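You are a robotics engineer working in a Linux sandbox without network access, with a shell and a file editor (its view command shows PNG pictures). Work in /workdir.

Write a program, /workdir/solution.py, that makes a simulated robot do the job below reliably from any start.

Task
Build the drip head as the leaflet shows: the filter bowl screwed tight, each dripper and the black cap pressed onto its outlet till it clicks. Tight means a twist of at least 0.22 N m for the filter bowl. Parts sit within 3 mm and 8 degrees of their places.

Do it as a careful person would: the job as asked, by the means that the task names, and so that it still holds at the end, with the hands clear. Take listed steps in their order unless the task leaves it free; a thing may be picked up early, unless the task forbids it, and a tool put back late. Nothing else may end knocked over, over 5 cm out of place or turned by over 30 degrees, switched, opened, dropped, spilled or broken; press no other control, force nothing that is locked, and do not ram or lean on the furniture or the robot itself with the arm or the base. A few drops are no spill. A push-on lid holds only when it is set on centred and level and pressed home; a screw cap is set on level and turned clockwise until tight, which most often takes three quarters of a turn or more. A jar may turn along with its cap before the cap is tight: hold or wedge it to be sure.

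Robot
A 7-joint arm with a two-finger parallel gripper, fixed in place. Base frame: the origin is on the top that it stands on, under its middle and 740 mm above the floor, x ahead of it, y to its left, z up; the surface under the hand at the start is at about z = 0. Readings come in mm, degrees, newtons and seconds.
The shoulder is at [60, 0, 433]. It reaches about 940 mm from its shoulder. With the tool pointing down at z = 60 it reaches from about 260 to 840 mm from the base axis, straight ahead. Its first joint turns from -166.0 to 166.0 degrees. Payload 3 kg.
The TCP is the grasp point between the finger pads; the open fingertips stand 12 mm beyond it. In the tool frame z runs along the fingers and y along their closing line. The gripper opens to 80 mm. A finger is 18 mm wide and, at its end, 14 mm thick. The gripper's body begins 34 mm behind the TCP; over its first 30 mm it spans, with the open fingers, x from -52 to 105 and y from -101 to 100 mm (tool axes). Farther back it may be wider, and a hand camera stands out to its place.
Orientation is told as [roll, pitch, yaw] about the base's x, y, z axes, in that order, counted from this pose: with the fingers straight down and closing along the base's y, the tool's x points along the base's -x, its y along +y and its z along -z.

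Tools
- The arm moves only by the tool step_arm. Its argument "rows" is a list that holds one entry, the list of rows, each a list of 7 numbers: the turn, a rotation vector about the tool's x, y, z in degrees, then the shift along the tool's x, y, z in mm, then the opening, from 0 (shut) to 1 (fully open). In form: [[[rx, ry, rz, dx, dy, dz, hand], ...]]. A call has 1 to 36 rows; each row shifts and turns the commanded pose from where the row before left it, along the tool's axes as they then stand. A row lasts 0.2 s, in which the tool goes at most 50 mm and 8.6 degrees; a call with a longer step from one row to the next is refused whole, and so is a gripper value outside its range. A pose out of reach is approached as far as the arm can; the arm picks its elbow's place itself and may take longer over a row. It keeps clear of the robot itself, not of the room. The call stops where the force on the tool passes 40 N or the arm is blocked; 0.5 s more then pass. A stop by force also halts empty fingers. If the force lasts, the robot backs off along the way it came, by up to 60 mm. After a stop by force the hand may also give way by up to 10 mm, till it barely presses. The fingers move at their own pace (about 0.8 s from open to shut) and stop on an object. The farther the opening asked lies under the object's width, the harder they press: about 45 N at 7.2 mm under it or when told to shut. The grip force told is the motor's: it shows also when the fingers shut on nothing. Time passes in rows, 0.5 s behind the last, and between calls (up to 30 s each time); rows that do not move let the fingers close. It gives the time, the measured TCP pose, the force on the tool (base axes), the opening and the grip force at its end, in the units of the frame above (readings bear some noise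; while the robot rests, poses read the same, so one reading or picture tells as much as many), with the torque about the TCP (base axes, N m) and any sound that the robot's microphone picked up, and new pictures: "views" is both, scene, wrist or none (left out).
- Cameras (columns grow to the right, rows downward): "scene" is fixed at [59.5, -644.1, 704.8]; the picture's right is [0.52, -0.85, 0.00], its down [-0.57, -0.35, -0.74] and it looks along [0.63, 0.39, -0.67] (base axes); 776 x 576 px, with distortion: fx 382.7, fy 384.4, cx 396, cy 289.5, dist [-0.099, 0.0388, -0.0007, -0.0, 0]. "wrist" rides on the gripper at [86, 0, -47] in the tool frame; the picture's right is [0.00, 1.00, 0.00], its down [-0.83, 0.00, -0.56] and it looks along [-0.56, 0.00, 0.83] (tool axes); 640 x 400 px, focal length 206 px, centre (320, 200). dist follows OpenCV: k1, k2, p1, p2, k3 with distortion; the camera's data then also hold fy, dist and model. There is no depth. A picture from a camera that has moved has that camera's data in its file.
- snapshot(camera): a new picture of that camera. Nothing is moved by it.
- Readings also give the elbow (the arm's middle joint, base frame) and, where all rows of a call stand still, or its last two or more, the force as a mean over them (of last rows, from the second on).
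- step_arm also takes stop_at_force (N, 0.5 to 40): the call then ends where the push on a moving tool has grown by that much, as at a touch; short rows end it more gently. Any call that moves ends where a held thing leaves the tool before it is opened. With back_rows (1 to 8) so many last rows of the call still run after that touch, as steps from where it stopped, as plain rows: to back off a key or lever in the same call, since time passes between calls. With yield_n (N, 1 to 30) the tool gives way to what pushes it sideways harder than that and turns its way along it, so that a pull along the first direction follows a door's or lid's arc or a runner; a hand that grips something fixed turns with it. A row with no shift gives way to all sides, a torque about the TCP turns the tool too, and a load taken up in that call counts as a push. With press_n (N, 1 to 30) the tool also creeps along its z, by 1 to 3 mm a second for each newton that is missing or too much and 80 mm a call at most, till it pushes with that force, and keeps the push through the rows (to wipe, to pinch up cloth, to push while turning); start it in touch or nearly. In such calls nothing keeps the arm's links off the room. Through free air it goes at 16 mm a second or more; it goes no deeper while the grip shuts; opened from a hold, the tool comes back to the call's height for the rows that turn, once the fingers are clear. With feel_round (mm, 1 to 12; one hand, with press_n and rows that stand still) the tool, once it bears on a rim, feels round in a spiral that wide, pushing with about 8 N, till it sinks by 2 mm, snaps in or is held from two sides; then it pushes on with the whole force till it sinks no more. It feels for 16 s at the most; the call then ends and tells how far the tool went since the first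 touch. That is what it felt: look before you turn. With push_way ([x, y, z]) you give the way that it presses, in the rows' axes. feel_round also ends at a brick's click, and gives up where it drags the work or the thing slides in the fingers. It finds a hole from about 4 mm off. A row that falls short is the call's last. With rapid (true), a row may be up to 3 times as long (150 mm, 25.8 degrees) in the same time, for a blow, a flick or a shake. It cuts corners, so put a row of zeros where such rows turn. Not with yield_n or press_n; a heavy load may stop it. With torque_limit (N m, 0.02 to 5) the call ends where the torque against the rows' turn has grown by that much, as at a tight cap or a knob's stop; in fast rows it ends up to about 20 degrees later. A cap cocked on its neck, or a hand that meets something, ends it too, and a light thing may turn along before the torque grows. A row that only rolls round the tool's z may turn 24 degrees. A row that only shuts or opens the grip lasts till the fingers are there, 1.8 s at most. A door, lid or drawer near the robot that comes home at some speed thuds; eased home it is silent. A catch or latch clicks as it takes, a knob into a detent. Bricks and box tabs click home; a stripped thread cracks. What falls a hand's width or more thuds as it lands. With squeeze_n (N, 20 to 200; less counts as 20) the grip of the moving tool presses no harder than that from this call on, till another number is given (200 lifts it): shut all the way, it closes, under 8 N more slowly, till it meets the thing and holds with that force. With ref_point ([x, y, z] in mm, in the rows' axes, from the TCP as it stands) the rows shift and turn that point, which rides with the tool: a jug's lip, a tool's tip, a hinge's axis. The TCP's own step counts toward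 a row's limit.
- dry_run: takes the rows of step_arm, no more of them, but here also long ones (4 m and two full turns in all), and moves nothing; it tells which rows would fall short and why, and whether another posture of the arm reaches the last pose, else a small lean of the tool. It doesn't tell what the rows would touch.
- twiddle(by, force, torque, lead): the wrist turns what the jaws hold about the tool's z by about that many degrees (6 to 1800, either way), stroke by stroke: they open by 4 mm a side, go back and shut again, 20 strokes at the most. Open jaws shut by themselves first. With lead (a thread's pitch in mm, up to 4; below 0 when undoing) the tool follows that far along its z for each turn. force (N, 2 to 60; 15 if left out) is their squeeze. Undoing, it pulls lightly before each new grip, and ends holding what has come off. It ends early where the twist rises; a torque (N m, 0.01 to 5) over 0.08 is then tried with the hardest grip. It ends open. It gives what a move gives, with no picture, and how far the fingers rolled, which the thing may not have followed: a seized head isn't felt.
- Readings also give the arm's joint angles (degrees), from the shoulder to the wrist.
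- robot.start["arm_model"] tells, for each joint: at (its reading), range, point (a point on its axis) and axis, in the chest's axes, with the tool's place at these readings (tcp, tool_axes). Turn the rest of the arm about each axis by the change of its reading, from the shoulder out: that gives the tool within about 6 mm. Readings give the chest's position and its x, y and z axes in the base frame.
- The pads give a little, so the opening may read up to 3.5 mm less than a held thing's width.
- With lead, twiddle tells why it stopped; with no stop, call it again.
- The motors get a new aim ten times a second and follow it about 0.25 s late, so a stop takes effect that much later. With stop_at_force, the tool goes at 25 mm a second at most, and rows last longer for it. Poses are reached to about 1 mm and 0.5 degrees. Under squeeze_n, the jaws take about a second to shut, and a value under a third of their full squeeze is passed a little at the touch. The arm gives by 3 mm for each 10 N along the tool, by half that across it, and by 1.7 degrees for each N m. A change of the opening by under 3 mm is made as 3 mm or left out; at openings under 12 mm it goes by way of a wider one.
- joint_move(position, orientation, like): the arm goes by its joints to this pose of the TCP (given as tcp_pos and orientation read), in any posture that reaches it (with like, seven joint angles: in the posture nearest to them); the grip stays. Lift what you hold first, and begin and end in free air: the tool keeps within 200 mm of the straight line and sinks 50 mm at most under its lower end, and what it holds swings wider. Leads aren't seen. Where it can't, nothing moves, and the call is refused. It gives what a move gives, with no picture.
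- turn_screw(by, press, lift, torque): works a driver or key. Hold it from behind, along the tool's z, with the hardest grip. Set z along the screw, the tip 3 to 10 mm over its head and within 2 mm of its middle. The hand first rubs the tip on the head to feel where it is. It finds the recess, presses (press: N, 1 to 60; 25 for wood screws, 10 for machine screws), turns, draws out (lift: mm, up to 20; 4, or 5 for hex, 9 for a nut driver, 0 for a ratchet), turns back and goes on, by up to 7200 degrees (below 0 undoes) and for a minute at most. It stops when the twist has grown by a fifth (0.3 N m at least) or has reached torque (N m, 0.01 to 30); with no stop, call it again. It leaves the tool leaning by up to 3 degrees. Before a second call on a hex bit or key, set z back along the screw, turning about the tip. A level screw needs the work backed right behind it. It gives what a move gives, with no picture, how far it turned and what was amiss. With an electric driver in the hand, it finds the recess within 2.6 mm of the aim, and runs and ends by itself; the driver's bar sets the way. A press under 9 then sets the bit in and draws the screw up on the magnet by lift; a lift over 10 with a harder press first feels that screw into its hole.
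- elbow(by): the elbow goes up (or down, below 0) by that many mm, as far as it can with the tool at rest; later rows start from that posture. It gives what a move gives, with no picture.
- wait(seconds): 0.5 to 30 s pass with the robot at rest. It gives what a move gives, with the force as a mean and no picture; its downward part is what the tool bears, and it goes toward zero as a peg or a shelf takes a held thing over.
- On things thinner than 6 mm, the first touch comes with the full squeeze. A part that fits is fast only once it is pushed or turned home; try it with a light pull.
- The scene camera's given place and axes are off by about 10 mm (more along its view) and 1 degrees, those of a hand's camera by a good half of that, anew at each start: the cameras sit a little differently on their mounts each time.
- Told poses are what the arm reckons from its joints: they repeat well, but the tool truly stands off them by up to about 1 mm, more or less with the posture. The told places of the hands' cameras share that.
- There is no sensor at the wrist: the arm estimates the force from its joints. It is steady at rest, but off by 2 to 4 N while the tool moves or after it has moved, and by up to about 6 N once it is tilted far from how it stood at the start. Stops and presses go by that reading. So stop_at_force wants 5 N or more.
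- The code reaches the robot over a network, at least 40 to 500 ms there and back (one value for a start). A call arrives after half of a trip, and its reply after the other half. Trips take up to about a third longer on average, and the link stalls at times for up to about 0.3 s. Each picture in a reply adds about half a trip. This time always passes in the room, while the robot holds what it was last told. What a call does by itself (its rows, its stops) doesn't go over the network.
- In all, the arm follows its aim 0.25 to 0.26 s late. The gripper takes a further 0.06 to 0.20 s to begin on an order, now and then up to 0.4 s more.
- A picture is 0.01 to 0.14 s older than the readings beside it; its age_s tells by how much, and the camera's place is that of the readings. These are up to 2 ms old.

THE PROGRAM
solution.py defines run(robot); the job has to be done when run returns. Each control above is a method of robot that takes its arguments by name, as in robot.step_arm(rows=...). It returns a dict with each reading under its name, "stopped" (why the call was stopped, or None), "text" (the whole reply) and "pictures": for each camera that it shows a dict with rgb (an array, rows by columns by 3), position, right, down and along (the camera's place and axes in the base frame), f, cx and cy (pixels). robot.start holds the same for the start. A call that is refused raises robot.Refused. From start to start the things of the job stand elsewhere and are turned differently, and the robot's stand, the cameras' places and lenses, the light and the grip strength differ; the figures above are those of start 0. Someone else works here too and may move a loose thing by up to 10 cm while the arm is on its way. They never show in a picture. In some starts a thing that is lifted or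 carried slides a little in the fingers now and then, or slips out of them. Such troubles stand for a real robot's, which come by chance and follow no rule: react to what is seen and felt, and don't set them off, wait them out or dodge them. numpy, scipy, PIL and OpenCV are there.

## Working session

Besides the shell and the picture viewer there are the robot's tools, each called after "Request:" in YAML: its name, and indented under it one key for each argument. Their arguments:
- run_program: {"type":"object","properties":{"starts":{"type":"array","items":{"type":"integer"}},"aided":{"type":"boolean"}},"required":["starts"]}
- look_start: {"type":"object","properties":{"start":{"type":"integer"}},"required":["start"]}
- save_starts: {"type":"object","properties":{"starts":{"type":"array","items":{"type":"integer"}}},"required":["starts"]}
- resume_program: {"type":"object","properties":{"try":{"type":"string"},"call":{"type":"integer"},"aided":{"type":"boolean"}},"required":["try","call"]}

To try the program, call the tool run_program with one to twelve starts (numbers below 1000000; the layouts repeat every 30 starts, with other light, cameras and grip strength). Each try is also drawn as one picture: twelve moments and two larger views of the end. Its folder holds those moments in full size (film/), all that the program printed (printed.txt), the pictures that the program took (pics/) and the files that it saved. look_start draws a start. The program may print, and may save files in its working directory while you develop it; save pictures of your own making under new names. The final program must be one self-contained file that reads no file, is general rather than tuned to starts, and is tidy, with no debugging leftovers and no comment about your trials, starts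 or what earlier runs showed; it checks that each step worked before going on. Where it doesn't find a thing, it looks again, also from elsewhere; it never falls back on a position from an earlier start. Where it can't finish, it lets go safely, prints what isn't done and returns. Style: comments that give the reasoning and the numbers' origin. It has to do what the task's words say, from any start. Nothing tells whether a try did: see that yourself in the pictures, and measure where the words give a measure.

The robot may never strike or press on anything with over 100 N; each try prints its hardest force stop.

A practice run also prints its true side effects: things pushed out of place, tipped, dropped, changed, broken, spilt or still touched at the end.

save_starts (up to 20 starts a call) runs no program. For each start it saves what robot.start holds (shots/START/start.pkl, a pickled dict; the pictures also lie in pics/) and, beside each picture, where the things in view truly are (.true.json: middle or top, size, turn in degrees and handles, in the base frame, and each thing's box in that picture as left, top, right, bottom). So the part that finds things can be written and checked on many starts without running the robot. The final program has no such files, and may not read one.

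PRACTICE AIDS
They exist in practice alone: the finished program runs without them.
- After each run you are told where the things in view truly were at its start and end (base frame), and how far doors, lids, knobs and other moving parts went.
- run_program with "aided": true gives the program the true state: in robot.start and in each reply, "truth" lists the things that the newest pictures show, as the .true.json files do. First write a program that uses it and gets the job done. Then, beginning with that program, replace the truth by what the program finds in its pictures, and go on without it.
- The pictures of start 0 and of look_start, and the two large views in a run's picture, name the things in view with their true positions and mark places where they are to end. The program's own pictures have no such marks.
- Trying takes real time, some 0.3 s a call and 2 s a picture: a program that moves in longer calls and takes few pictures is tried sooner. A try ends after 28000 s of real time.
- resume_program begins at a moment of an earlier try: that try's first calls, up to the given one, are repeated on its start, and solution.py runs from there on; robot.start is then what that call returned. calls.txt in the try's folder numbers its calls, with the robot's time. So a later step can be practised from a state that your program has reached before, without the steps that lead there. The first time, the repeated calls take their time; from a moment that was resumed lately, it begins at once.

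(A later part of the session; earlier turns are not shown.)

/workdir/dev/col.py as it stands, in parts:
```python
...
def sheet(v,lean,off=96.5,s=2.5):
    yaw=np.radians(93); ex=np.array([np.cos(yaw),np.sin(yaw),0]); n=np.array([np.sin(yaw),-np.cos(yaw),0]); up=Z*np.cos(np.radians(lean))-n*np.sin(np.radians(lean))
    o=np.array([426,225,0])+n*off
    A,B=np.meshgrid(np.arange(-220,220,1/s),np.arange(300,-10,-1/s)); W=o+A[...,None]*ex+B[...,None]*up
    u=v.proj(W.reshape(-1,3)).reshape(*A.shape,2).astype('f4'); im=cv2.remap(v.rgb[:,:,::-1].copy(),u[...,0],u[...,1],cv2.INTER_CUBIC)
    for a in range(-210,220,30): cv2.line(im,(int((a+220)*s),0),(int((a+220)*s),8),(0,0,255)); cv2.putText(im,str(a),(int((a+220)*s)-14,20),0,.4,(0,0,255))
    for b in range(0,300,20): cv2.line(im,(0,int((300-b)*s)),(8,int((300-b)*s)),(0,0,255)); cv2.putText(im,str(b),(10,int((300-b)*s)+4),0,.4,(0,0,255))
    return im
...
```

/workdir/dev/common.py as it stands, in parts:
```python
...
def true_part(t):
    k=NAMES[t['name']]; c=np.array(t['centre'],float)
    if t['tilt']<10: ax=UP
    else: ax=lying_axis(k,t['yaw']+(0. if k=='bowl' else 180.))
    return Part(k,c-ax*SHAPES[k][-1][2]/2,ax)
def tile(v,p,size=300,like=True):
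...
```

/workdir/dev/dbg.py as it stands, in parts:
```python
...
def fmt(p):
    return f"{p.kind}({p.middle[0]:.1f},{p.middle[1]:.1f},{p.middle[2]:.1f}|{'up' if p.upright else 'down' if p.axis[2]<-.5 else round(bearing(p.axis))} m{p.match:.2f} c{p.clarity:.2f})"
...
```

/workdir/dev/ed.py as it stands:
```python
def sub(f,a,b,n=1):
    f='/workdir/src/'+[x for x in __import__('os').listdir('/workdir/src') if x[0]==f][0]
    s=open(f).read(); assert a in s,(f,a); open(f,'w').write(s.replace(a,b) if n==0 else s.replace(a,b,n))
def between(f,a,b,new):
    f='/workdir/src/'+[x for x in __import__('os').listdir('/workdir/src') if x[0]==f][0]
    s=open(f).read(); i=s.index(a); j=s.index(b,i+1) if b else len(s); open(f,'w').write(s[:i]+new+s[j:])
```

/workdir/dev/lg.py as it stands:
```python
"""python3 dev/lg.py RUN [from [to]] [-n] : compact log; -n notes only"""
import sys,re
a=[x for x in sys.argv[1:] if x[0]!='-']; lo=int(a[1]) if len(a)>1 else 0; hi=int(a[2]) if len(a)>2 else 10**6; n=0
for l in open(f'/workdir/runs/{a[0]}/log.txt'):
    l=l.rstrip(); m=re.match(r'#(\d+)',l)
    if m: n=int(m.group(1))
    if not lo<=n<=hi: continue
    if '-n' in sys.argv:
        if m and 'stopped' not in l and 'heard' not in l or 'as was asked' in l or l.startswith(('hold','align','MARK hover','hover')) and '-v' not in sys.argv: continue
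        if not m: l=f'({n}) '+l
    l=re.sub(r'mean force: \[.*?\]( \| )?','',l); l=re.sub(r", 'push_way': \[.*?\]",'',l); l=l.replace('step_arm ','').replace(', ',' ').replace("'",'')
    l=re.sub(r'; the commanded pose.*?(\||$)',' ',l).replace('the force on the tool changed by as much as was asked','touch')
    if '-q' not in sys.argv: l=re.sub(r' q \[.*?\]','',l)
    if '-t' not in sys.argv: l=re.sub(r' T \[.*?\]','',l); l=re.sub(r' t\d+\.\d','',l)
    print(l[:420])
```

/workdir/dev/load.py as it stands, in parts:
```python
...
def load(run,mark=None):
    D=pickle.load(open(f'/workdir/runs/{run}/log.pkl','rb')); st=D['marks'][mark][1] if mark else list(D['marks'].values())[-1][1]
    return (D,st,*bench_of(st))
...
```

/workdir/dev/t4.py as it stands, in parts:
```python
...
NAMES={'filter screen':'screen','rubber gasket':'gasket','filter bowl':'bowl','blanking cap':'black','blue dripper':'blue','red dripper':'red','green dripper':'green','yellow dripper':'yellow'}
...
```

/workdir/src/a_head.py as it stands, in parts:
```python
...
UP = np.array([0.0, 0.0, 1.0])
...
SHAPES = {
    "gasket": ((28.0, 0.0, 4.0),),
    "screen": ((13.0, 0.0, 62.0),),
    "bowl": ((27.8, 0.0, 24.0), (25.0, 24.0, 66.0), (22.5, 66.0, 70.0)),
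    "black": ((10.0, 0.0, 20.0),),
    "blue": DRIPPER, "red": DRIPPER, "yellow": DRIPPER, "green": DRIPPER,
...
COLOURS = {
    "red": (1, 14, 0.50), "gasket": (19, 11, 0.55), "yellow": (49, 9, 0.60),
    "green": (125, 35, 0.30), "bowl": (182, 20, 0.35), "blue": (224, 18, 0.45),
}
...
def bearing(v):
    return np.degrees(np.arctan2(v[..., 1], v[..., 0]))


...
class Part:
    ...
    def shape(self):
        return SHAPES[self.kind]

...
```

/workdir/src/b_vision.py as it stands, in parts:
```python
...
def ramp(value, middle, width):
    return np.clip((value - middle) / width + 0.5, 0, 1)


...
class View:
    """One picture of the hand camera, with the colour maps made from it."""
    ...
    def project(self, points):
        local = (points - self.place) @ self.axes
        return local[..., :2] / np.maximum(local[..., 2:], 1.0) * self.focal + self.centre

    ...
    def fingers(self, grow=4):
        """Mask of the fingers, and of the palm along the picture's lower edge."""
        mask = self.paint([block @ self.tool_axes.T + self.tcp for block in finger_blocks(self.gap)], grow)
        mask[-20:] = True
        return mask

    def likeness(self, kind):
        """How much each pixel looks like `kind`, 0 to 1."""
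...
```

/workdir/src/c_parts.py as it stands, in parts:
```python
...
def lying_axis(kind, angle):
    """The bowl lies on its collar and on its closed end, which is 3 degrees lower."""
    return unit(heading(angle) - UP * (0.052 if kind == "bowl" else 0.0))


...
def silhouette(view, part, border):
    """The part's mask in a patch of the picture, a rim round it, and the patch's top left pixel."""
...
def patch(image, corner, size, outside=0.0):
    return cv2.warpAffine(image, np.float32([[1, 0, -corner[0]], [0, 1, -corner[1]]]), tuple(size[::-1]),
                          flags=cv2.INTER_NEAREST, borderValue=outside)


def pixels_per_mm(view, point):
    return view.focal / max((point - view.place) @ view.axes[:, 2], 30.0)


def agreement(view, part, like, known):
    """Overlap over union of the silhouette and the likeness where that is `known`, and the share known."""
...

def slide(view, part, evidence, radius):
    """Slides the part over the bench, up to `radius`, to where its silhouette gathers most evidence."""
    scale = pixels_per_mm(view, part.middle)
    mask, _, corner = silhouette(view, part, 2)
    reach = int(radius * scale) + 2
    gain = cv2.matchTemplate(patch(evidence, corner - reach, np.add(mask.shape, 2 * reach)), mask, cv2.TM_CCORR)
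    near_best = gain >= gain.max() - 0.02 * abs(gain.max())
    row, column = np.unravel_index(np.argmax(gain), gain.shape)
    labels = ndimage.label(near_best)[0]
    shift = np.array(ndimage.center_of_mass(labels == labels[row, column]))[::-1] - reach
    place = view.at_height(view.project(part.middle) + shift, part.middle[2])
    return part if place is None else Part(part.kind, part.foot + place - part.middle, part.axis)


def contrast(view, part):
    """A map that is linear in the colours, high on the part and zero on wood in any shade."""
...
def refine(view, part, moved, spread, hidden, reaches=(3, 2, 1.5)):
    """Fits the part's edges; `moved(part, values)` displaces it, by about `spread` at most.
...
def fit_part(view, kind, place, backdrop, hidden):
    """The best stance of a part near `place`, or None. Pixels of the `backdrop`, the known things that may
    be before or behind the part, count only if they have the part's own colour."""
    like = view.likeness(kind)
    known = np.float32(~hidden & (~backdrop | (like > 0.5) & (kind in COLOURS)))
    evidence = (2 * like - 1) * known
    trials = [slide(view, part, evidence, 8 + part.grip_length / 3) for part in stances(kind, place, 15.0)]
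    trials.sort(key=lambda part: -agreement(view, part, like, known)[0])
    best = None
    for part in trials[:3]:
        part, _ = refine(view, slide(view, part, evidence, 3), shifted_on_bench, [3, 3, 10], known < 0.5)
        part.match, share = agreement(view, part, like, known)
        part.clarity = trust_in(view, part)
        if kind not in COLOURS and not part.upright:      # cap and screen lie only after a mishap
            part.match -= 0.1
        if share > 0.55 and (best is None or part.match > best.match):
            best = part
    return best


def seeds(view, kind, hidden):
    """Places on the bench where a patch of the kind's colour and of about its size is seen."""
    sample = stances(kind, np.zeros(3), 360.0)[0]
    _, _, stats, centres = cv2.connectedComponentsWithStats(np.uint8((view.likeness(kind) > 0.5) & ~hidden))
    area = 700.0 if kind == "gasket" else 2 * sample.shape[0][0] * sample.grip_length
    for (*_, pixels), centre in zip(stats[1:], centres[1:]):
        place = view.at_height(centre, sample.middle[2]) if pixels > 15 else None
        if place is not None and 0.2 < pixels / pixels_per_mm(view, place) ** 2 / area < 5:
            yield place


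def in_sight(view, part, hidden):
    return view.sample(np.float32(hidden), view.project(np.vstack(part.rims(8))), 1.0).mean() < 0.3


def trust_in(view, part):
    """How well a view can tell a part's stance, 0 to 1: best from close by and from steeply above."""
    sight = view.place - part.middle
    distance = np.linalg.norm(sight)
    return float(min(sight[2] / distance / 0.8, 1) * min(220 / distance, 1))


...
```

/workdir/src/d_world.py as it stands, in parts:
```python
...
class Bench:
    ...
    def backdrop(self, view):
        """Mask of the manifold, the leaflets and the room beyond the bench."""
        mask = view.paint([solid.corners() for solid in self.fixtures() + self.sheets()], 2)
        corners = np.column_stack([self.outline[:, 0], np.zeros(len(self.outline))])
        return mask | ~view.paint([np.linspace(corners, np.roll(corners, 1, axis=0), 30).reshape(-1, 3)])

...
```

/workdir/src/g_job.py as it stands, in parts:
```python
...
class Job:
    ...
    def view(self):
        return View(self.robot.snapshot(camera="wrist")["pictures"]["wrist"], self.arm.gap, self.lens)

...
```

View /workdir/dev/a.png

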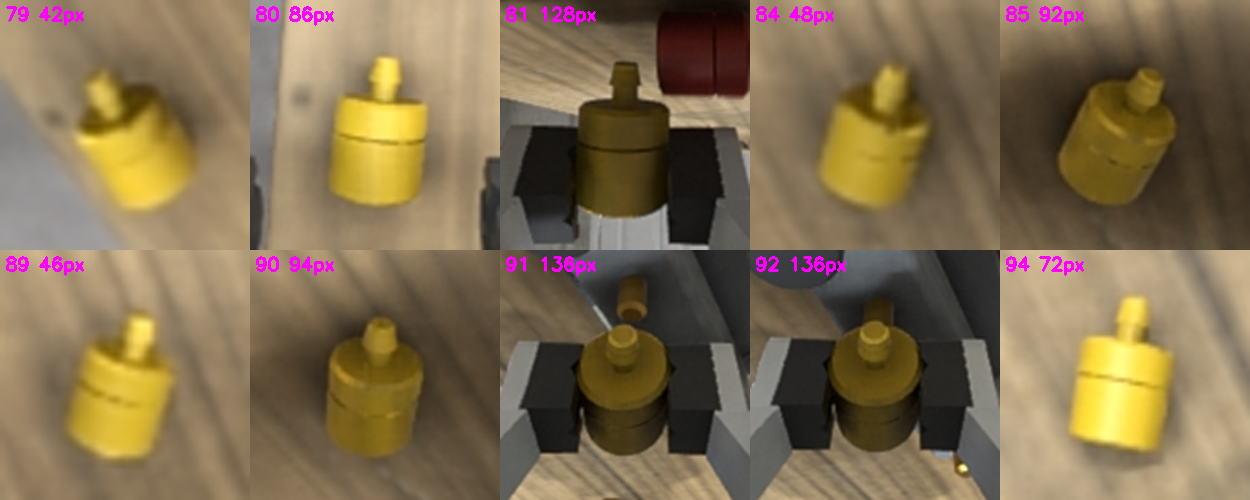

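```bash
cd /workdir && cat > dev/set.py <<'EOF'
"""test cases for part fits: (view, kind, true part or None, truth)"""
exec(open('/workdir/dev/load.py').read())
def cases(runs,kinds,far=270):
    for r in runs:
        try: D,st,b,lens=load(r)
        except Exception as e: continue
        first={}
        for i,e in enumerate(D['log']):
            v=None
            marks=[m for k,m in D['marks'].items() if m[0]<=e['n']]
            for t in e['truth'] or []:
                k=NAMES.get(t['name'])
                if k not in kinds: continue
                key=(k,*t['centre'],t['yaw'])
                if e['n']<30: first[key]=1
                c=np.array(t['centre'],float)
                if c[2]>{'bowl':37,'screen':33}.get(k,16) or np.linalg.norm(c-e['pic']['position'])>far: continue
                if v is None:
                    v=View(e['pic'],e['gap'],lens); b.fitted=[Part(*p) for p in max(marks,key=lambda m:m[0])[1]['fitted']] if marks else []
                    hid=v.fingers(); cov=b.backdrop(v)|hid
                tp=true_part(t)
                if not in_sight(v,tp,hid): continue
                yield r,i,v,tp,(key in first or t['tilt']<10),cov,hid
EOF
cat > dev/t17.py <<'EOF'
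exec(open('/workdir/dev/set.py').read())
runs=sorted(os.path.basename(r) for r in glob.glob('/workdir/runs/03[0-3]*'))
out=[]
for r,i,v,tp,sure,cov,hid in cases(runs,('red','blue','green','yellow','black')):
    p=fit_part(v,tp.kind,tp.middle,cov,hid); s=v.place-tp.middle; d=np.linalg.norm(s); el=np.degrees(np.arcsin(s[2]/d))
    if p is None: continue
    err=np.degrees(np.arccos(np.clip(p.axis@tp.axis,-1,1))) if sure else 90*(p.upright!=tp.upright)
    out.append((tp.kind,el,d,err,p.match,sure))
    if err>20 and el>55: print(r,i,tp.kind,round(el),round(d),round(err),round(p.match,2))
for k in ('red','blue','green','yellow','black'):
    A=np.array([o[1:] for o in out if o[0]==k]); print(k,end=': ')
    for lo,hi in ((0,40),(40,50),(50,60),(60,70),(70,91)):
        a=A[(A[:,0]>=lo)&(A[:,0]<hi)]; g=a[(a[:,2]<20)&(a[:,4]>0)&(a[:,2]>0)]
        print(f'{lo}-{hi}: {(a[:,2]>20).sum()}/{len(a)} m{np.median(a[:,3]):.2f} e{np.sqrt((g[:,2]**2).mean()) if len(g) else 0:.0f} |',end=' ')
    print()
EOF
time OMP_NUM_THREADS=1 python3 dev/t17.py
```

```text
030_start2 5 blue 78 225 90 0.85
030_start2 9 blue 57 237 90 0.8
030_start7 5 yellow 68 239 90 0.89
032_start2 5 blue 78 225 90 0.85
032_start2 9 blue 57 237 90 0.81
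032_start3 6 blue 68 235 90 0.81
032_start3 6 red 58 260 90 0.82
032_start3 8 red 65 214 90 0.87
032_start3 8 red 56 234 89 0.79
032_start3 18 red 74 111 90 0.8
032_start3 21 red 76 148 90 0.8
032_start3 22 red 75 140 90 0.8
032_start3 23 red 60 210 86 0.93
032_start3 24 red 61 169 89 0.95
032_start3 28 red 85 201 90 0.65
032_start3 29 red 85 194 91 0.77
032_start3 34 red 75 190 91 0.73
032_start3 35 red 58 216 90 0.9
032_start4 6 yellow 68 229 91 0.61
032_start4 7 yellow 72 192 90 0.54
032_start4 8 yellow 62 216 90 0.58
032_start6 6 blue 56 264 90 0.84
032_start7 5 yellow 68 239 90 0.89
032_start8 28 red 58 222 90 0.9
032_start8 28 green 62 213 90 0.9
032_start8 32 red 62 252 90 0.9
032_start8 32 green 66 245 90 0.89
032_start8 36 blue 66 244 90 0.79
032_start8 36 yellow 83 224 90 0.68
033_start2 5 blue 78 226 90 0.86
033_start2 9 blue 57 237 90 0.81
033_start2 35 blue 57 130 90 0.89
033_start3 6 blue 69 234 90 0.82
033_start3 6 red 58 258 88 0.81
033_start3 8 red 65 213 90 0.88
033_start3 8 red 56 234 89 0.79
033_start3 19 red 75 117 90 0.81
033_start3 22 red 75 147 90 0.77
033_start3 23 red 75 140 90 0.79
033_start3 24 red 60 211 87 0.94
033_start3 25 red 61 169 86 0.94
033_start3 27 blue 61 217 90 0.81
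033_start3 29 red 85 201 91 0.67
033_start3 30 red 85 194 91 0.71
033_start3 31 red 65 183 91 0.69
033_start3 38 red 61 259 90 0.77
033_start3 41 red 56 144 89 0.72
033_start3 44 red 88 166 91 0.75
033_start3 84 yellow 61 243 90 0.85
033_start3 87 yellow 87 226 90 0.25
033_start3 89 yellow 68 245 90 0.83
033_start3 95 yellow 72 164 90 0.81
033_start3 101 yellow 72 164 90 0.82
033_start8 28 red 59 222 90 0.9
033_start8 28 green 62 213 90 0.88
033_start8 64 yellow 55 127 90 0.7
red: 0-40: 19/56 m0.87 e3 | 40-50: 9/44 m0.84 e2 | 50-60: 16/51 m0.82 e1 | 60-70: 8/50 m0.83 e1 | 70-91: 12/52 m0.80 e1 | 
blue: 0-40: 1/8 m0.70 e8 | 40-50: 3/12 m0.83 e3 | 50-60: 5/17 m0.82 e2 | 60-70: 4/23 m0.81 e1 | 70-91: 3/19 m0.85 e1 | 
green: 0-40: 8/30 m0.87 e7 | 40-50: 3/25 m0.89 e3 | 50-60: 0/14 m0.89 e2 | 60-70: 3/18 m0.89 e1 | 70-91: 0/9 m0.91 e1 | 
yellow: 0-40: 6/23 m0.80 e4 | 40-50: 2/10 m0.72 e2 | 50-60: 1/31 m0.68 e2 | 60-70: 6/23 m0.72 e1 | 70-91: 5/26 m0.75 e0 | 
black: 0-40: 4/19 m0.79 e0 | 40-50: 1/18 m0.84 e0 | 50-60: 0/16 m0.83 e0 | 60-70: 0/7 m0.82 e0 | 70-91: 0/10 m0.88 e0 | 
real	0m42.322s
user	0m41.835s
sys	0m0.342s
```

```bash
cd /workdir && cat > dev/t17.py <<'EOF'
exec(open('/workdir/dev/set.py').read())
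runs=sorted(os.path.basename(r) for r in glob.glob('/workdir/runs/03[0-3]*'))
rows=[]
for r,i,v,tp,sure,cov,hid in cases(runs,('red','blue','green','yellow','black','bowl','screen')):
    p=fit_part(v,tp.kind,tp.middle,cov,hid); s=v.place-tp.middle; d=np.linalg.norm(s); el=np.degrees(np.arcsin(s[2]/d))
    if p is not None and p.match>.55: rows.append(((r.split('_')[1],tp.kind,*tp.foot.round()),r,i,tp,p,el,d))
out=[]
for key,r,i,tp,p,el,d in rows:
    ax=UP
    if not tp.upright:
        c=[lying_axis(tp.kind,bearing(tp.axis)+a) for a in (0,90,180,270)]
        ax=max(c,key=lambda a:sum((o[4].axis@a>.9)*o[5]**2/o[6] for o in rows if o[0]==key))
    err=np.degrees(np.arccos(np.clip(abs(p.axis@ax) if tp.kind in('black','screen') else p.axis@ax,-1,1)))
    out.append((tp.kind,el,d,err,p.match))
    if err>20 and el>55: print(r,i,tp.kind,round(el),round(d),round(err),round(p.match,2),'true up' if tp.upright else '')
for k in ('red','blue','green','yellow','black','bowl','screen'):
    A=np.array([o[1:] for o in out if o[0]==k]); print(k,end=': ')
    for lo,hi in ((0,40),(40,50),(50,60),(60,70),(70,91)):
        a=A[(A[:,0]>=lo)&(A[:,0]<hi)]; g=a[(a[:,2]<20)&(a[:,2]>0)]
        print(f'{lo}-{hi}: {(a[:,2]>20).sum()}/{len(a)} m{np.median(a[:,3]):.2f} e{np.sqrt((g[:,2]**2).mean()) if len(g) else 0:.0f} |',end=' ')
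    print()
EOF
time OMP_NUM_THREADS=1 python3 dev/t17.py
```

```text
030_start2 5 blue 78 225 90 0.85 
030_start2 9 blue 57 237 90 0.8 
030_start7 5 yellow 68 239 90 0.89 
032_start2 5 blue 78 225 90 0.85 
032_start2 9 blue 57 237 90 0.81 
032_start2 28 bowl 89 169 25 0.95 
032_start2 29 bowl 86 136 25 0.94 
032_start3 6 blue 68 235 90 0.81 
032_start3 8 red 65 214 90 0.87 
032_start3 35 red 58 216 90 0.9 
032_start6 6 blue 56 264 90 0.84 
032_start7 5 yellow 68 239 90 0.89 
032_start8 28 red 58 222 90 0.9 
032_start8 28 green 62 213 90 0.9 
032_start8 32 red 62 252 90 0.9 
032_start8 32 green 66 245 90 0.89 
032_start8 36 blue 66 244 90 0.79 
032_start8 36 yellow 83 224 90 0.68 
033_start2 5 blue 78 226 90 0.86 
033_start2 9 blue 57 237 90 0.81 
033_start2 27 bowl 89 169 23 0.96 
033_start2 28 bowl 86 136 23 0.93 
033_start2 35 blue 57 130 90 0.89 
033_start3 6 blue 69 234 90 0.82 
033_start3 8 red 65 213 90 0.88 
033_start3 27 blue 61 217 90 0.81 
033_start3 84 yellow 61 243 90 0.85 
033_start3 89 yellow 68 245 90 0.83 
033_start3 95 yellow 72 164 90 0.81 
033_start3 101 yellow 72 164 90 0.82 
033_start8 28 red 59 222 90 0.9 
033_start8 28 green 62 213 90 0.88 
033_start8 64 yellow 55 127 90 0.7 
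red: 0-40: 14/56 m0.87 e3 | 40-50: 3/44 m0.84 e2 | 50-60: 8/51 m0.82 e1 | 60-70: 3/50 m0.83 e1 | 70-91: 0/49 m0.80 e1 | 
blue: 0-40: 1/6 m0.75 e8 | 40-50: 3/12 m0.83 e3 | 50-60: 5/17 m0.82 e2 | 60-70: 4/23 m0.81 e1 | 70-91: 3/17 m0.85 e1 | 
green: 0-40: 8/30 m0.87 e7 | 40-50: 3/25 m0.89 e3 | 50-60: 0/14 m0.89 e2 | 60-70: 3/18 m0.89 e1 | 70-91: 0/9 m0.91 e1 | 
yellow: 0-40: 4/17 m0.81 e4 | 40-50: 2/10 m0.72 e2 | 50-60: 1/23 m0.76 e2 | 60-70: 4/20 m0.73 e1 | 70-91: 3/20 m0.78 e0 | 
black: 0-40: 0/13 m0.85 e0 | 40-50: 1/18 m0.84 e0 | 50-60: 0/16 m0.83 e0 | 60-70: 0/7 m0.82 e0 | 70-91: 0/10 m0.88 e0 | 
bowl: 0-40: 2/30 m0.91 e4 | 40-50: 2/22 m0.90 e5 | 50-60: 0/23 m0.91 e1 | 60-70: 0/7 m0.94 e0 | 70-91: 4/29 m0.94 e1 | 
screen: 0-40: 2/21 m0.94 e0 | 40-50: 0/15 m0.90 e0 | 50-60: 0/21 m0.90 e0 | 60-70: 0/6 m0.90 e0 | 70-91: 0/13 m0.86 e0 | 
real	0m47.183s
user	0m46.708s
sys	0m0.548s
```

```bash
cd /workdir && cat > dev/t18.py <<'EOF'
exec(open('/workdir/dev/set.py').read())
want=[a.split(':') for a in sys.argv[1:]]; ims=[]
for r,i,v,tp,sure,cov,hid in cases(sorted({w[0] for w in want}),{w[2] for w in want}):
    if [r,str(i),tp.kind] in want:
        p=fit_part(v,tp.kind,tp.middle,cov,hid); ims.append(tile(v,p,220)); print(r,i,fmt(p),fmt(tp),v.project(p.middle).round())
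sheet(ims,4)
EOF
python3 dev/t18.py 033_start2:5:blue 032_start7:5:yellow 033_start3:8:red 033_start3:95:yellow 033_start3:79:yellow 033_start8:28:green 033_start2:35:blue 033_start2:28:bowl
```

```text
032_start7 5 yellow(727.6,303.9,10.0|up m0.89 c0.92) yellow(727.5,303.5,10.0|-83 m1.00 c0.00) [238. 134.]
033_start2 5 blue(712.4,319.3,10.0|up m0.86 c0.97) blue(713.4,319.8,10.0|-170 m1.00 c0.00) [329. 156.]
033_start2 28 bowl(717.3,-84.7,27.2|-79 m0.93 c1.00) bowl(717.0,-86.0,27.0|-146 m1.00 c0.00) [326. 252.]
033_start2 35 blue(713.1,319.6,10.0|up m0.89 c1.00) blue(713.4,319.8,10.0|-170 m1.00 c0.00) [327. 233.]
033_start3 8 red(629.5,61.5,10.0|up m0.88 c1.00) red(630.1,62.8,10.0|-156 m1.00 c0.00) [357. 250.]
033_start3 8 red(589.6,-95.7,10.0|65 m0.79 c0.94) red(595.0,-94.0,10.0|154 m1.00 c0.00) [194. 217.]
033_start3 95 yellow(699.0,144.4,10.0|up m0.81 c1.00) yellow(692.7,145.0,10.0|-42 m1.00 c0.00) [319. 144.]
033_start8 28 green(763.6,125.4,10.0|up m0.88 c1.00) green(764.1,124.8,10.0|-156 m1.00 c0.00) [241. 198.]
```

View /workdir/dev/a.png

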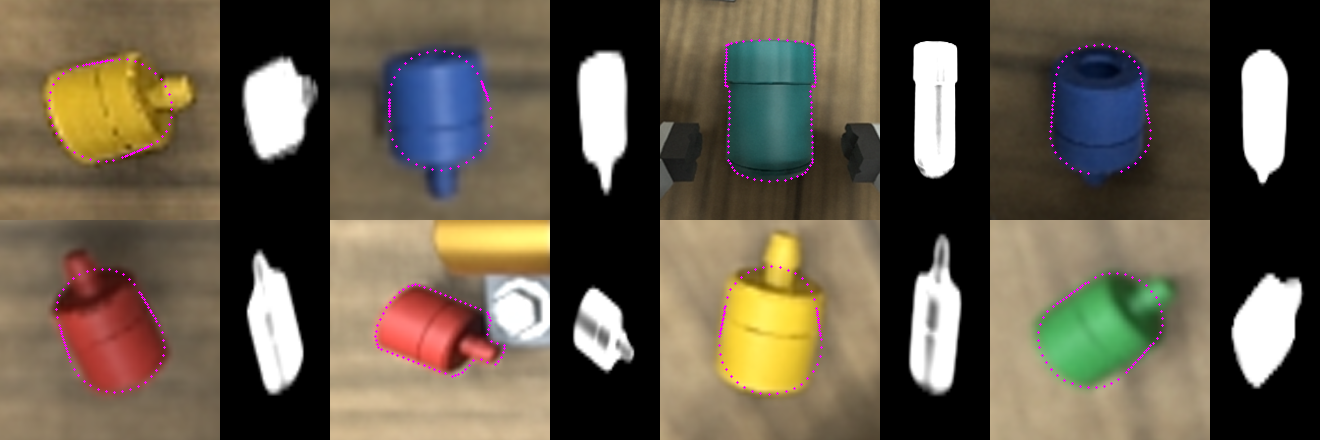

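```bash
cd /workdir && cat > /tmp/e.py <<'EOF'
exec(open('/workdir/dev/ed.py').read())
sub('c','def slide(view','''def outline_error(view, part, like, known):
    """How far the outline seen lies off the part's, in mm. Unlike the overlap, this weighs a dripper's thin
    nozzle heavily. Colours bleed by most of a pixel, and highlights leave holes; neither counts."""
    scale = pixels_per_mm(view, part.middle)
    mask, rim, corner = silhouette(view, part, int(2 + 10 * scale))
    like, known = patch(like, corner, mask.shape), patch(known, corner, mask.shape)
    like = cv2.morphologyEx(like, cv2.MORPH_CLOSE, cv2.getStructuringElement(cv2.MORPH_ELLIPSE, (2 * int(2 * scale) + 1,) * 2))
    mask, like, counted = (cv2.resize(image, None, fx=3, fy=3) for image in (mask, like, known * (mask + rim)))
    outside, inside = (cv2.distanceTransform(np.uint8(side), cv2.DIST_L2, 3) / 3 for side in (mask < 0.5, mask >= 0.5))
    errors = []
    for bleed in (0.0, 0.5, 1.0, 1.5):
        off = outside - np.minimum(inside, 3 * scale) - bleed
        errors.append((np.where(off > 0, like, like - 1) * off * counted).sum())
    return np.sqrt(2 * min(errors) / 9 / scale ** 3 / (2 * part.grip_length + 4 * part.shape[0][0]))


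def slide(view''')
between('c','    trials.sort(key','def seeds(','''
    def fault(part):
        if kind in COLOURS and kind != "gasket":
            return outline_error(view, part, like, known)
        return -agreement(view, part, like, known)[0] + 0.1 * (not part.upright)    # these lie only after a mishap

    trials = [refine(view, slide(view, part, evidence, 3), shifted_on_bench, [3, 3, 10], known < 0.5)[0]
              for part in sorted(trials, key=fault)[:3]]
    best = min(trials, key=fault)
    best.match, share = agreement(view, best, like, known)
    best.clarity = trust_in(view, best)
    best.err = sorted((round(fault(p), 2), round(p.axis @ best.axis, 1)) for p in trials)
    return best if share > 0.55 else None


''')
EOF
python3 /tmp/e.py; sed -i "s/'true up' if tp.upright else '')/'true up' if tp.upright else '',p.err)/; s/out.append((tp.kind,el,d,err,p.match))/out.append((tp.kind,el,d,err,p.err[0][0]))/; s/el>55/el>50/" dev/t17.py; time OMP_NUM_THREADS=1 python3 dev/t17.py | sed 's/np.float..//g'
```

```text
030_start2 5 blue 78 225 90 0.85  [((1.45), (1.0)), ((1.53), (0.0)), ((1.58), (0.0))]
030_start2 9 blue 57 237 90 0.8  [((1.87), (0.0)), ((1.87), (1.0)), ((1.91), (0.0))]
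030_start7 5 yellow 68 239 90 0.89  [((1.48), (1.0)), ((1.5), (0.0)), ((1.51), (0.0))]
032_start2 5 blue 78 225 90 0.85  [((1.35), (1.0)), ((1.58), (0.0)), ((1.68), (0.0))]
032_start2 9 blue 57 237 90 0.81  [((1.78), (1.0)), ((1.83), (0.0)), ((2.03), (0.0))]
032_start2 28 bowl 89 169 25 0.95  [((1.22), (1.0)), ((1.36), (1.0)), ((3.37), (-1.0))]
032_start2 29 bowl 86 136 25 0.94  [((1.56), (1.0)), ((1.67), (1.0)), ((3.47), (-1.0))]
032_start3 6 blue 68 235 90 0.81  [((1.81), (1.0)), ((1.96), (0.0)), ((1.98), (0.0))]
032_start3 33 red 52 231 90 0.84  [((1.56), (1.0)), ((1.58), (0.0)), ((1.73), (0.0))]
032_start3 35 red 58 216 90 0.9  [((1.14), (1.0)), ((1.23), (0.0)), ((1.24), (0.0))]
032_start6 6 blue 56 264 90 0.84  [((1.51), (1.0)), ((1.79), (0.0)), ((1.97), (0.0))]
032_start7 5 yellow 68 239 90 0.89  [((1.52), (1.0)), ((1.56), (0.0)), ((1.58), (0.0))]
032_start8 28 red 58 222 90 0.9  [((1.12), (1.0)), ((1.23), (0.0)), ((1.26), (0.0))]
032_start8 32 red 62 252 90 0.9  [((1.15), (1.0)), ((1.51), (0.0)), ((1.54), (0.0))]
032_start8 32 green 66 245 90 0.89  [((1.36), (1.0)), ((1.44), (0.0)), ((1.47), (0.0))]
032_start8 36 blue 66 244 90 0.79  [((1.79), (1.0)), ((1.93), (0.0)), ((1.94), (0.0))]
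032_start8 36 yellow 83 224 90 0.68  [((2.58), (1.0)), ((2.7), (0.0)), ((2.71), (0.0))]
033_start2 5 blue 78 226 90 0.86  [((1.36), (1.0)), ((1.51), (0.0)), ((1.53), (0.0))]
033_start2 27 bowl 89 169 23 0.96  [((1.07), (1.0)), ((1.18), (1.0)), ((3.35), (-1.0))]
033_start2 28 bowl 86 136 23 0.93  [((1.77), (1.0)), ((1.84), (1.0)), ((3.64), (-1.0))]
033_start3 6 blue 69 234 90 0.82  [((1.74), (1.0)), ((1.93), (0.0)), ((1.97), (0.0))]
033_start3 84 yellow 61 243 90 0.85  [((1.51), (1.0)), ((1.83), (0.0)), ((1.93), (0.0))]
033_start3 89 yellow 68 245 90 0.83  [((1.59), (1.0)), ((1.81), (0.0)), ((2.06), (0.0))]
033_start8 28 red 59 222 90 0.9  [((1.08), (1.0)), ((1.3), (0.0)), ((1.65), (0.0))]
033_start8 64 yellow 55 127 90 0.7  [((2.21), (1.0)), ((2.25), (0.0)), ((2.43), (0.0))]
red: 0-40: 17/53 m1.35 e3 | 40-50: 3/44 m1.79 e2 | 50-60: 4/51 m1.76 e1 | 60-70: 1/50 m1.63 e1 | 70-91: 0/49 m2.13 e1 | 
blue: 0-40: 1/6 m2.04 e8 | 40-50: 3/12 m1.69 e3 | 50-60: 3/17 m1.54 e2 | 60-70: 3/22 m1.71 e1 | 70-91: 3/17 m1.12 e1 | 
green: 0-40: 7/30 m1.38 e6 | 40-50: 0/25 m1.16 e2 | 50-60: 0/14 m1.07 e2 | 60-70: 1/18 m1.10 e1 | 70-91: 0/9 m1.02 e1 | 
yellow: 0-40: 3/17 m2.06 e6 | 40-50: 0/10 m2.76 e2 | 50-60: 1/22 m2.02 e2 | 60-70: 4/20 m2.35 e1 | 70-91: 1/20 m2.17 e1 | 
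black: 0-40: 0/13 m-0.85 e0 | 40-50: 0/18 m-0.84 e0 | 50-60: 0/16 m-0.83 e0 | 60-70: 0/7 m-0.82 e0 | 70-91: 0/10 m-0.88 e0 | 
bowl: 0-40: 3/30 m2.65 e4 | 40-50: 2/22 m2.40 e4 | 50-60: 0/23 m2.19 e1 | 60-70: 0/7 m1.59 e0 | 70-91: 4/29 m1.46 e1 | 
screen: 0-40: 0/19 m-0.94 e0 | 40-50: 0/15 m-0.90 e0 | 50-60: 0/21 m-0.90 e0 | 60-70: 0/6 m-0.90 e0 | 70-91: 0/13 m-0.86 e0 | 
real	1m31.390s
user	1m31.679s
sys	0m1.205s
```

```bash
cd /workdir && cat > dev/t18.py <<'EOF'
exec(open('/workdir/dev/set.py').read())
want=[a.split(':') for a in sys.argv[1:]]; ims=[]
for r,i,v,tp,sure,cov,hid in cases(sorted({w[0] for w in want}),{w[2] for w in want}):
    if [r,str(i),tp.kind] in want:
        like=v.likeness(tp.kind); p=slide(v,tp,2*like-1,5); p=refine(v,p,shifted_on_bench,[3,3,10],hid)[0]
        mask,rim,corner=silhouette(v,p,6); n=max(mask.shape); l=patch(like,corner,(n,n)); m=patch(mask,(0,0),(n,n))
        ims.append(np.hstack([tile(v,p,220,False),cv2.resize(np.uint8(np.dstack([m,l,m])*255),(220,220),interpolation=cv2.INTER_NEAREST)])); print(r,i,fmt(p),outline_error(v,p,like,np.float32(~hid)))
sheet(ims,3)
EOF
python3 dev/t18.py 033_start2:5:blue 032_start7:5:yellow 033_start3:8:red 032_start8:36:yellow 032_start8:32:green
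```

```text
032_start7 5 yellow(727.5,304.3,10.0|-83 m1.00 c0.00) 1.5652846189000253
032_start8 32 green(764.9,126.1,10.0|-156 m1.00 c0.00) 1.4606306515630056
032_start8 36 yellow(666.2,239.1,10.0|1 m1.00 c0.00) 2.7106917025911637
033_start2 5 blue(712.2,319.5,10.0|-169 m1.00 c0.00) 1.48318078224166
033_start3 8 red(629.8,61.7,10.0|-156 m1.00 c0.00) 1.2160184321251453
033_start3 8 red(591.0,-100.9,10.0|151 m1.00 c0.00) 4.643368477182165
```

View /workdir/dev/a.png

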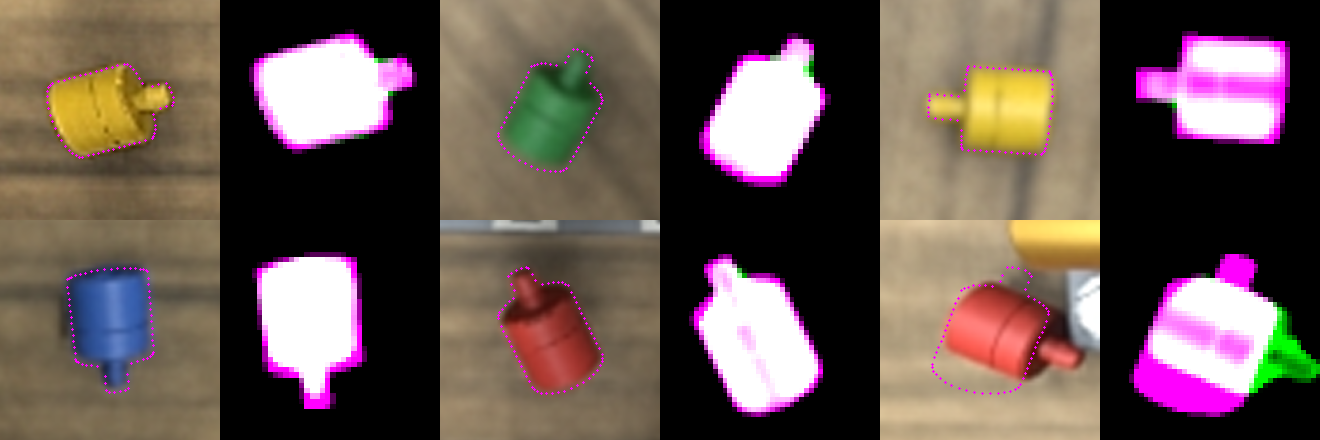

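```bash
cd /workdir && cat > /tmp/e.py <<'EOF'
exec(open('/workdir/dev/ed.py').read())
between('c','def outline_error','def slide(view','''def outline_error(view, part, cover, known):
    """How far the outline seen lies off the part's, in mm. Unlike the overlap, this weighs a dripper's thin
    nozzle heavily. Blur shifts the whole outline by up to a pixel, which does not count."""
    scale = pixels_per_mm(view, part.middle)
    mask, rim, corner = silhouette(view, part, int(2 + 10 * scale))
    cover, counted = patch(cover, corner, mask.shape), patch(known, corner, mask.shape) * (mask + rim)
    mask, cover, counted = (cv2.resize(image, None, fx=3, fy=3) for image in (mask, cover, counted))
    outside, inside = (cv2.distanceTransform(np.uint8(side), cv2.DIST_L2, 3) / 3 for side in (mask < 0.5, mask >= 0.5))
    off = outside - np.minimum(inside, 1 + 2 * scale) - np.array([-1.0, -0.5, 0.0, 0.5])[:, None, None]
    error = ((cover - (off < 0)) * off * counted).sum(axis=(1, 2)).min() / 9 / scale ** 3
    return np.sqrt(error / (part.grip_length + 2 * part.shape[0][0]))


def coverage(view, part):
    """How much of each pixel a coloured part covers, judged against its own tint as this view shows it."""
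    tint = contrast(view, part) / (view.light + 6)
    mask, _, corner = silhouette(view, part, 2)
    weight = mask * patch(view.likeness(part.kind), corner, mask.shape) + 1e-6
    others = np.max([view.likeness(kind) for kind in COLOURS if kind not in (part.kind, "gasket", "bowl")], axis=0)
    return ramp(tint / np.average(patch(tint, corner, mask.shape), weights=weight), 0.45, 0.3) * (1 - others)


''')
sub('c','''

    def fault(part):
        if kind in COLOURS and kind != "gasket":
            return outline_error(view, part, like, known)''','''
    cover = coverage(view, trials[0]) if len(SHAPES[kind]) > 1 else None

    def fault(part):
        if cover is not None:
            return outline_error(view, part, cover, known)''')
EOF
python3 /tmp/e.py; time OMP_NUM_THREADS=1 python3 dev/t17.py | sed 's/np.float..//g'
```

```text
032_start2 28 bowl 89 169 25 0.95  [((0.68), (1.0)), ((0.92), (1.0)), ((3.4), (-1.0))]
032_start2 29 bowl 86 136 25 0.94  [((0.71), (1.0)), ((1.04), (1.0)), ((3.06), (-1.0))]
032_start4 13 yellow 74 230 90 0.67  [((8.35), (1.0)), ((8.99), (0.0)), ((9.01), (0.0))]
032_start4 15 yellow 86 153 90 0.67  [((5.54), (1.0)), ((6.88), (0.0)), ((6.88), (0.0))]
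032_start4 16 yellow 51 120 90 0.72  [((7.5), (1.0)), ((7.97), (0.0)), ((8.16), (0.0))]
032_start4 17 yellow 86 153 90 0.7  [((5.76), (1.0)), ((6.83), (0.0)), ((6.85), (0.0))]
033_start2 27 bowl 89 169 23 0.96  [((0.68), (1.0)), ((0.87), (1.0)), ((3.46), (-1.0))]
033_start2 28 bowl 86 136 23 0.93  [((0.77), (1.0)), ((1.0), (1.0)), ((3.13), (-1.0))]
red: 0-40: 14/55 m0.72 e3 | 40-50: 1/44 m0.87 e1 | 50-60: 0/51 m0.78 e1 | 60-70: 0/50 m0.83 e1 | 70-91: 0/49 m0.81 e1 | 
blue: 0-40: 0/6 m0.78 e7 | 40-50: 0/12 m0.70 e1 | 50-60: 0/17 m0.71 e1 | 60-70: 0/22 m0.80 e1 | 70-91: 0/17 m0.64 e1 | 
green: 0-40: 8/30 m0.80 e5 | 40-50: 0/25 m0.79 e2 | 50-60: 0/14 m0.77 e1 | 60-70: 0/18 m0.78 e1 | 70-91: 0/9 m0.91 e1 | 
yellow: 0-40: 4/17 m0.91 e3 | 40-50: 1/10 m1.40 e1 | 50-60: 1/23 m0.98 e2 | 60-70: 0/20 m0.90 e1 | 70-91: 3/20 m0.92 e1 | 
black: 0-40: 0/13 m-0.85 e0 | 40-50: 0/18 m-0.84 e0 | 50-60: 0/16 m-0.83 e0 | 60-70: 0/7 m-0.82 e0 | 70-91: 0/10 m-0.88 e0 | 
bowl: 0-40: 4/30 m1.79 e3 | 40-50: 0/22 m0.93 e1 | 50-60: 0/23 m0.90 e0 | 60-70: 0/7 m0.84 e0 | 70-91: 4/29 m0.74 e1 | 
screen: 0-40: 0/19 m-0.94 e0 | 40-50: 0/15 m-0.90 e0 | 50-60: 0/21 m-0.90 e0 | 60-70: 0/6 m-0.90 e0 | 70-91: 0/13 m-0.86 e0 | <string>:595: RuntimeWarning: invalid value encountered in divide

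real	1m39.835s
user	1m38.798s
sys	0m2.543s
```

```bash
cd /workdir && cat > /tmp/e.py <<'EOF'
exec(open('/workdir/dev/ed.py').read())
between('c','    others = np.max([view','def slide(view','''    own = max(np.average(patch(tint, corner, mask.shape), weights=weight), 0.01)
    others = np.max([view.likeness(kind) for kind in COLOURS if kind != part.kind], axis=0)
    return ramp(tint / own, 0.45, 0.3) * (1 - cv2.dilate(cv2.erode(others, None), None, iterations=2))


''')
sub('c','''    best.err = sorted((round(fault(p), 2), round(p.axis @ best.axis, 1)) for p in trials)
''','')
sub('c','min(sight[2] / distance / 0.8, 1) * min(220 / distance, 1)','min(sight[2] / distance / 0.87, 1) ** 2 * min(220 / distance, 1)')
EOF
python3 /tmp/e.py; python3 dev/lg.py 033_start8 -n | grep -v MARK | cut -c1-150 | sed -n '1,8p;22,100p'; grep -h "^hold" runs/033_start8/log.txt | awk '{printf "%s ",$NF}'
```

```text
(40) bowl(664.6,137.3,27.2|0 m0.91 c0.97) gasket(744.3,-64.6,2.0|up m0.60 c0.28) blue(760.4,293.9,10.0|-113 m0.77 c0.94) green(765.8,125.9,10.0|-157 m
(42) PLAN gasket(736.0,-46.2,12.0|up m0.88 c1.00) [737.8 -20.8 23.7 176.1 0.0] 14.0 [554.0 132.8 66.3 177.3 0.0] 19 True
(65) gasket height 3.7
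(73) gasket height 4.3
(76) PLAN screen(558.3,22.0,31.0|up m0.84 c1.00) [558.3 22.0 46.0 107.5 0.0] 40.0 [552.8 107.4 82.1 102.3 0.0] 5 True
(93) screen foot 48.4
#94 2 {press_n: 8.0 feel_round: 3.0} [553.4 109.4 81.3] [0.1 3.5 102.4] F [-1.1 -0.1 7.4] gap 24.8 16.1 the tool went since the first touch: [-0.1 2.6
(98) PLAN bowl(663.0,137.3,27.2|0 m0.94 c1.00) [682.5 137.1 26.2 -0.4 35.0] 64.0 [676.5 74.8 56.4 81.8 -54.0] 30 False
(172) turned 862 False 0.14 97.8
(176) turned 982 False 0.09 97.8
#180 14 {torque_limit: 0.3} [549.8 106.6 97.2] [-1.0 0.2 14.0] F [0.0 1.3 1.0] gap 50.1 23.8 stops so far: 1 the hardest at 41 N | stopped in row 12: 
(180) turned 1086 True 0.09 97.2
(184) turned 1110 False 0.26 98.0
(188) turned 1230 False 0.02 97.2
(192) turned 1254 False -0.04 98.1
#196 14 {torque_limit: 0.3} [555.8 108.9 98.2] [-0.6 -0.3 28.3] F [6.9 5.4 -0.1] gap 50.6 26.5 stops so far: 1 the hardest at 41 N | stopped in row 12
(196) turned 1344 True 0.07 98.2
#199 1 {squeeze_n: 40.0} [553.6 107.1 99.9] [0.3 1.6 117.6] F [3.2 0.8 0.4] gap 51.1 28.1 stops so far: 2 the hardest at 41 N | stopped in row 1: the 
#200 32 {torque_limit: 0.42} [553.3 107.1 99.2] [0.0 1.5 112.2] F [-0.6 1.0 1.2] gap 51.1 28.5 stops so far: 2 the hardest at 41 N | stopped in row 10
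(200) turned 1349 True -0.01 99.2
(204) bowl top 110.2
(207) PLAN blue(759.8,293.8,10.0|-113 m0.84 c1.00) [759.0 291.9 14.9 67.4 -10.0] 34.0 [690.3 351.3 14.9 110.0 -10.0] 18 False
(222) PLAN blue(690.9,353.1,10.0|-70 m0.87 c1.00) [693.1 347.0 16.4 110.1 -34.0] 34.0 [709.2 353.6 18.2 163.3 50.0] 23 False
#230 24  [707.1 352.6 40.2] [-0.8 34.1 152.9] F [-0.5 2.8 -0.7] gap 19.1 28.1 the upper arm leant on something up to 30 N | stops so far: 3 the hardes
(230) TROUBLE the move ended early: stopped in row 20: the arm was blocked (upper arm on something outside) 
(240) PLAN blue(679.7,328.0,10.0|up m0.81 c1.00) [679.7 328.0 16.0 57.9 10.0] 34.0 [556.4 182.3 52.1 50.2 10.0] 17 True
(259) outlet touch 45.2
(260) outlet foot 34.5 1
(264) PLAN red(586.9,-62.0,10.0|96 m0.92 c1.00) [586.6 -60.0 13.5 -83.7 0.0] 34.0 [620.4 -37.9 13.6 70.0 0.0] 11 False
(285) PLAN red(794.2,71.6,10.0|3 m0.82 c1.00) [796.2 71.7 13.5 183.1 0.0] 34.0 [690.3 351.3 13.6 110.0 0.0] 27 False
(305) PLAN red(623.0,-36.8,10.0|-109 m0.78 c1.00) [620.9 -42.9 16.4 71.0 -34.0] 34.0 [619.2 -41.4 18.2 -108.7 50.0] 16 False
#315 15  [620.3 -41.9 38.1] [0.2 22.0 -48.8] F [0.2 1.1 1.5] gap 0.0 22.1 stops so far: 3 the hardest at 41 N | stopped in row 15: the held thing left
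(315) TROUBLE the move ended early: stopped in row 15: the held thing left the tool 
(319) PLAN red(687.6,351.7,10.0|-70 m0.93 c1.00) [689.8 345.6 15.9 -70.0 50.0] 34.0 [667.7 350.1 18.1 125.4 -34.0] 25 False
#327 20  [668.1 350.8 39.5] [0.5 0.5 -70.0] F [0.9 2.4 0.2] gap 19.1 28.0 the upper arm leant on something up to 17 N | stops so far: 4 the hardest at
(327) TROUBLE the move ended early: stopped in row 12: the arm was blocked (upper arm on something outside) 
(338) PLAN red(625.2,-49.3,10.0|up m0.72 c1.00) [625.2 -49.3 16.0 -50.0 0.0] 34.0 [558.2 220.2 52.1 -51.2 0.0] 7 True
#346 22  [626.5 -49.3 153.3] [-0.4 0.0 -50.1] F [2.5 1.6 1.4] gap 0.0 21.7 stops so far: 4 the hardest at 41 N | stopped in row 5: the held thing left
(346) TROUBLE the move ended early: stopped in row 5: the held thing left the tool 
(350) PLAN red(681.8,337.5,10.0|up m0.93 c1.00) [681.8 337.5 16.0 -46.5 0.0] 34.0 [558.2 220.2 52.1 -51.2 0.0] 5 True
(362) outlet touch 39.0
#363 18 {stop_at_force: 25.0} [558.7 220.0 52.3] [-0.1 0.0 -51.2] F [-4.3 -4.6 19.2] gap 19.1 27.6 heard: snap | stops so far: 4 the hardest at 41 N
(363) outlet foot 34.4 1
(367) PLAN black(717.7,197.7,10.0|up m0.92 c1.00) [717.7 197.7 16.0 -58.3 0.0] 34.0 [560.0 258.2 52.1 -47.7 0.0] 5 True
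(379) outlet touch 39.0
#380 18 {stop_at_force: 25.0} [560.4 258.0 51.3] [0.1 -0.8 -47.9] F [-6.8 -2.0 19.5] gap 18.9 28.1 heard: snap | stops so far: 4 the hardest at 41 N
(380) outlet foot 34.1 1
(384) PLAN yellow(666.3,239.0,10.0|2 m0.80 c1.00) [668.3 239.1 14.9 2.1 10.0] 34.0 [685.3 239.5 14.9 -60.0 10.0] 8 False
(400) PLAN yellow(686.5,241.9,10.0|-61 m0.87 c1.00) [689.6 236.2 15.9 -61.3 50.0] 34.0 [684.9 236.1 18.1 96.1 -34.0] 18 False
(422) PLAN yellow(685.4,240.3,10.0|up m0.77 c0.95) [685.4 240.3 16.0 51.0 0.0] 34.0 [561.8 296.1 52.1 45.5 0.0] 5 True
(437) outlet touch 44.7
#438 25 {stop_at_force: 25.0} [562.5 296.9 52.9] [-0.1 1.0 45.7] F [-3.1 2.2 16.7] gap 18.9 27.6 heard: snap | stops so far: 4 the hardest at 41 N
(438) outlet foot 34.8 1
(443) TROUBLE no way to take the red part
(449) TROUBLE no way to take the red part
(458) TROUBLE no way to take the red part
0.65 0.65 0.41 0.39 0.5 0.48 0.39 0.45 0.33 0.47 0.18 0.28 0.36 0.42 
```

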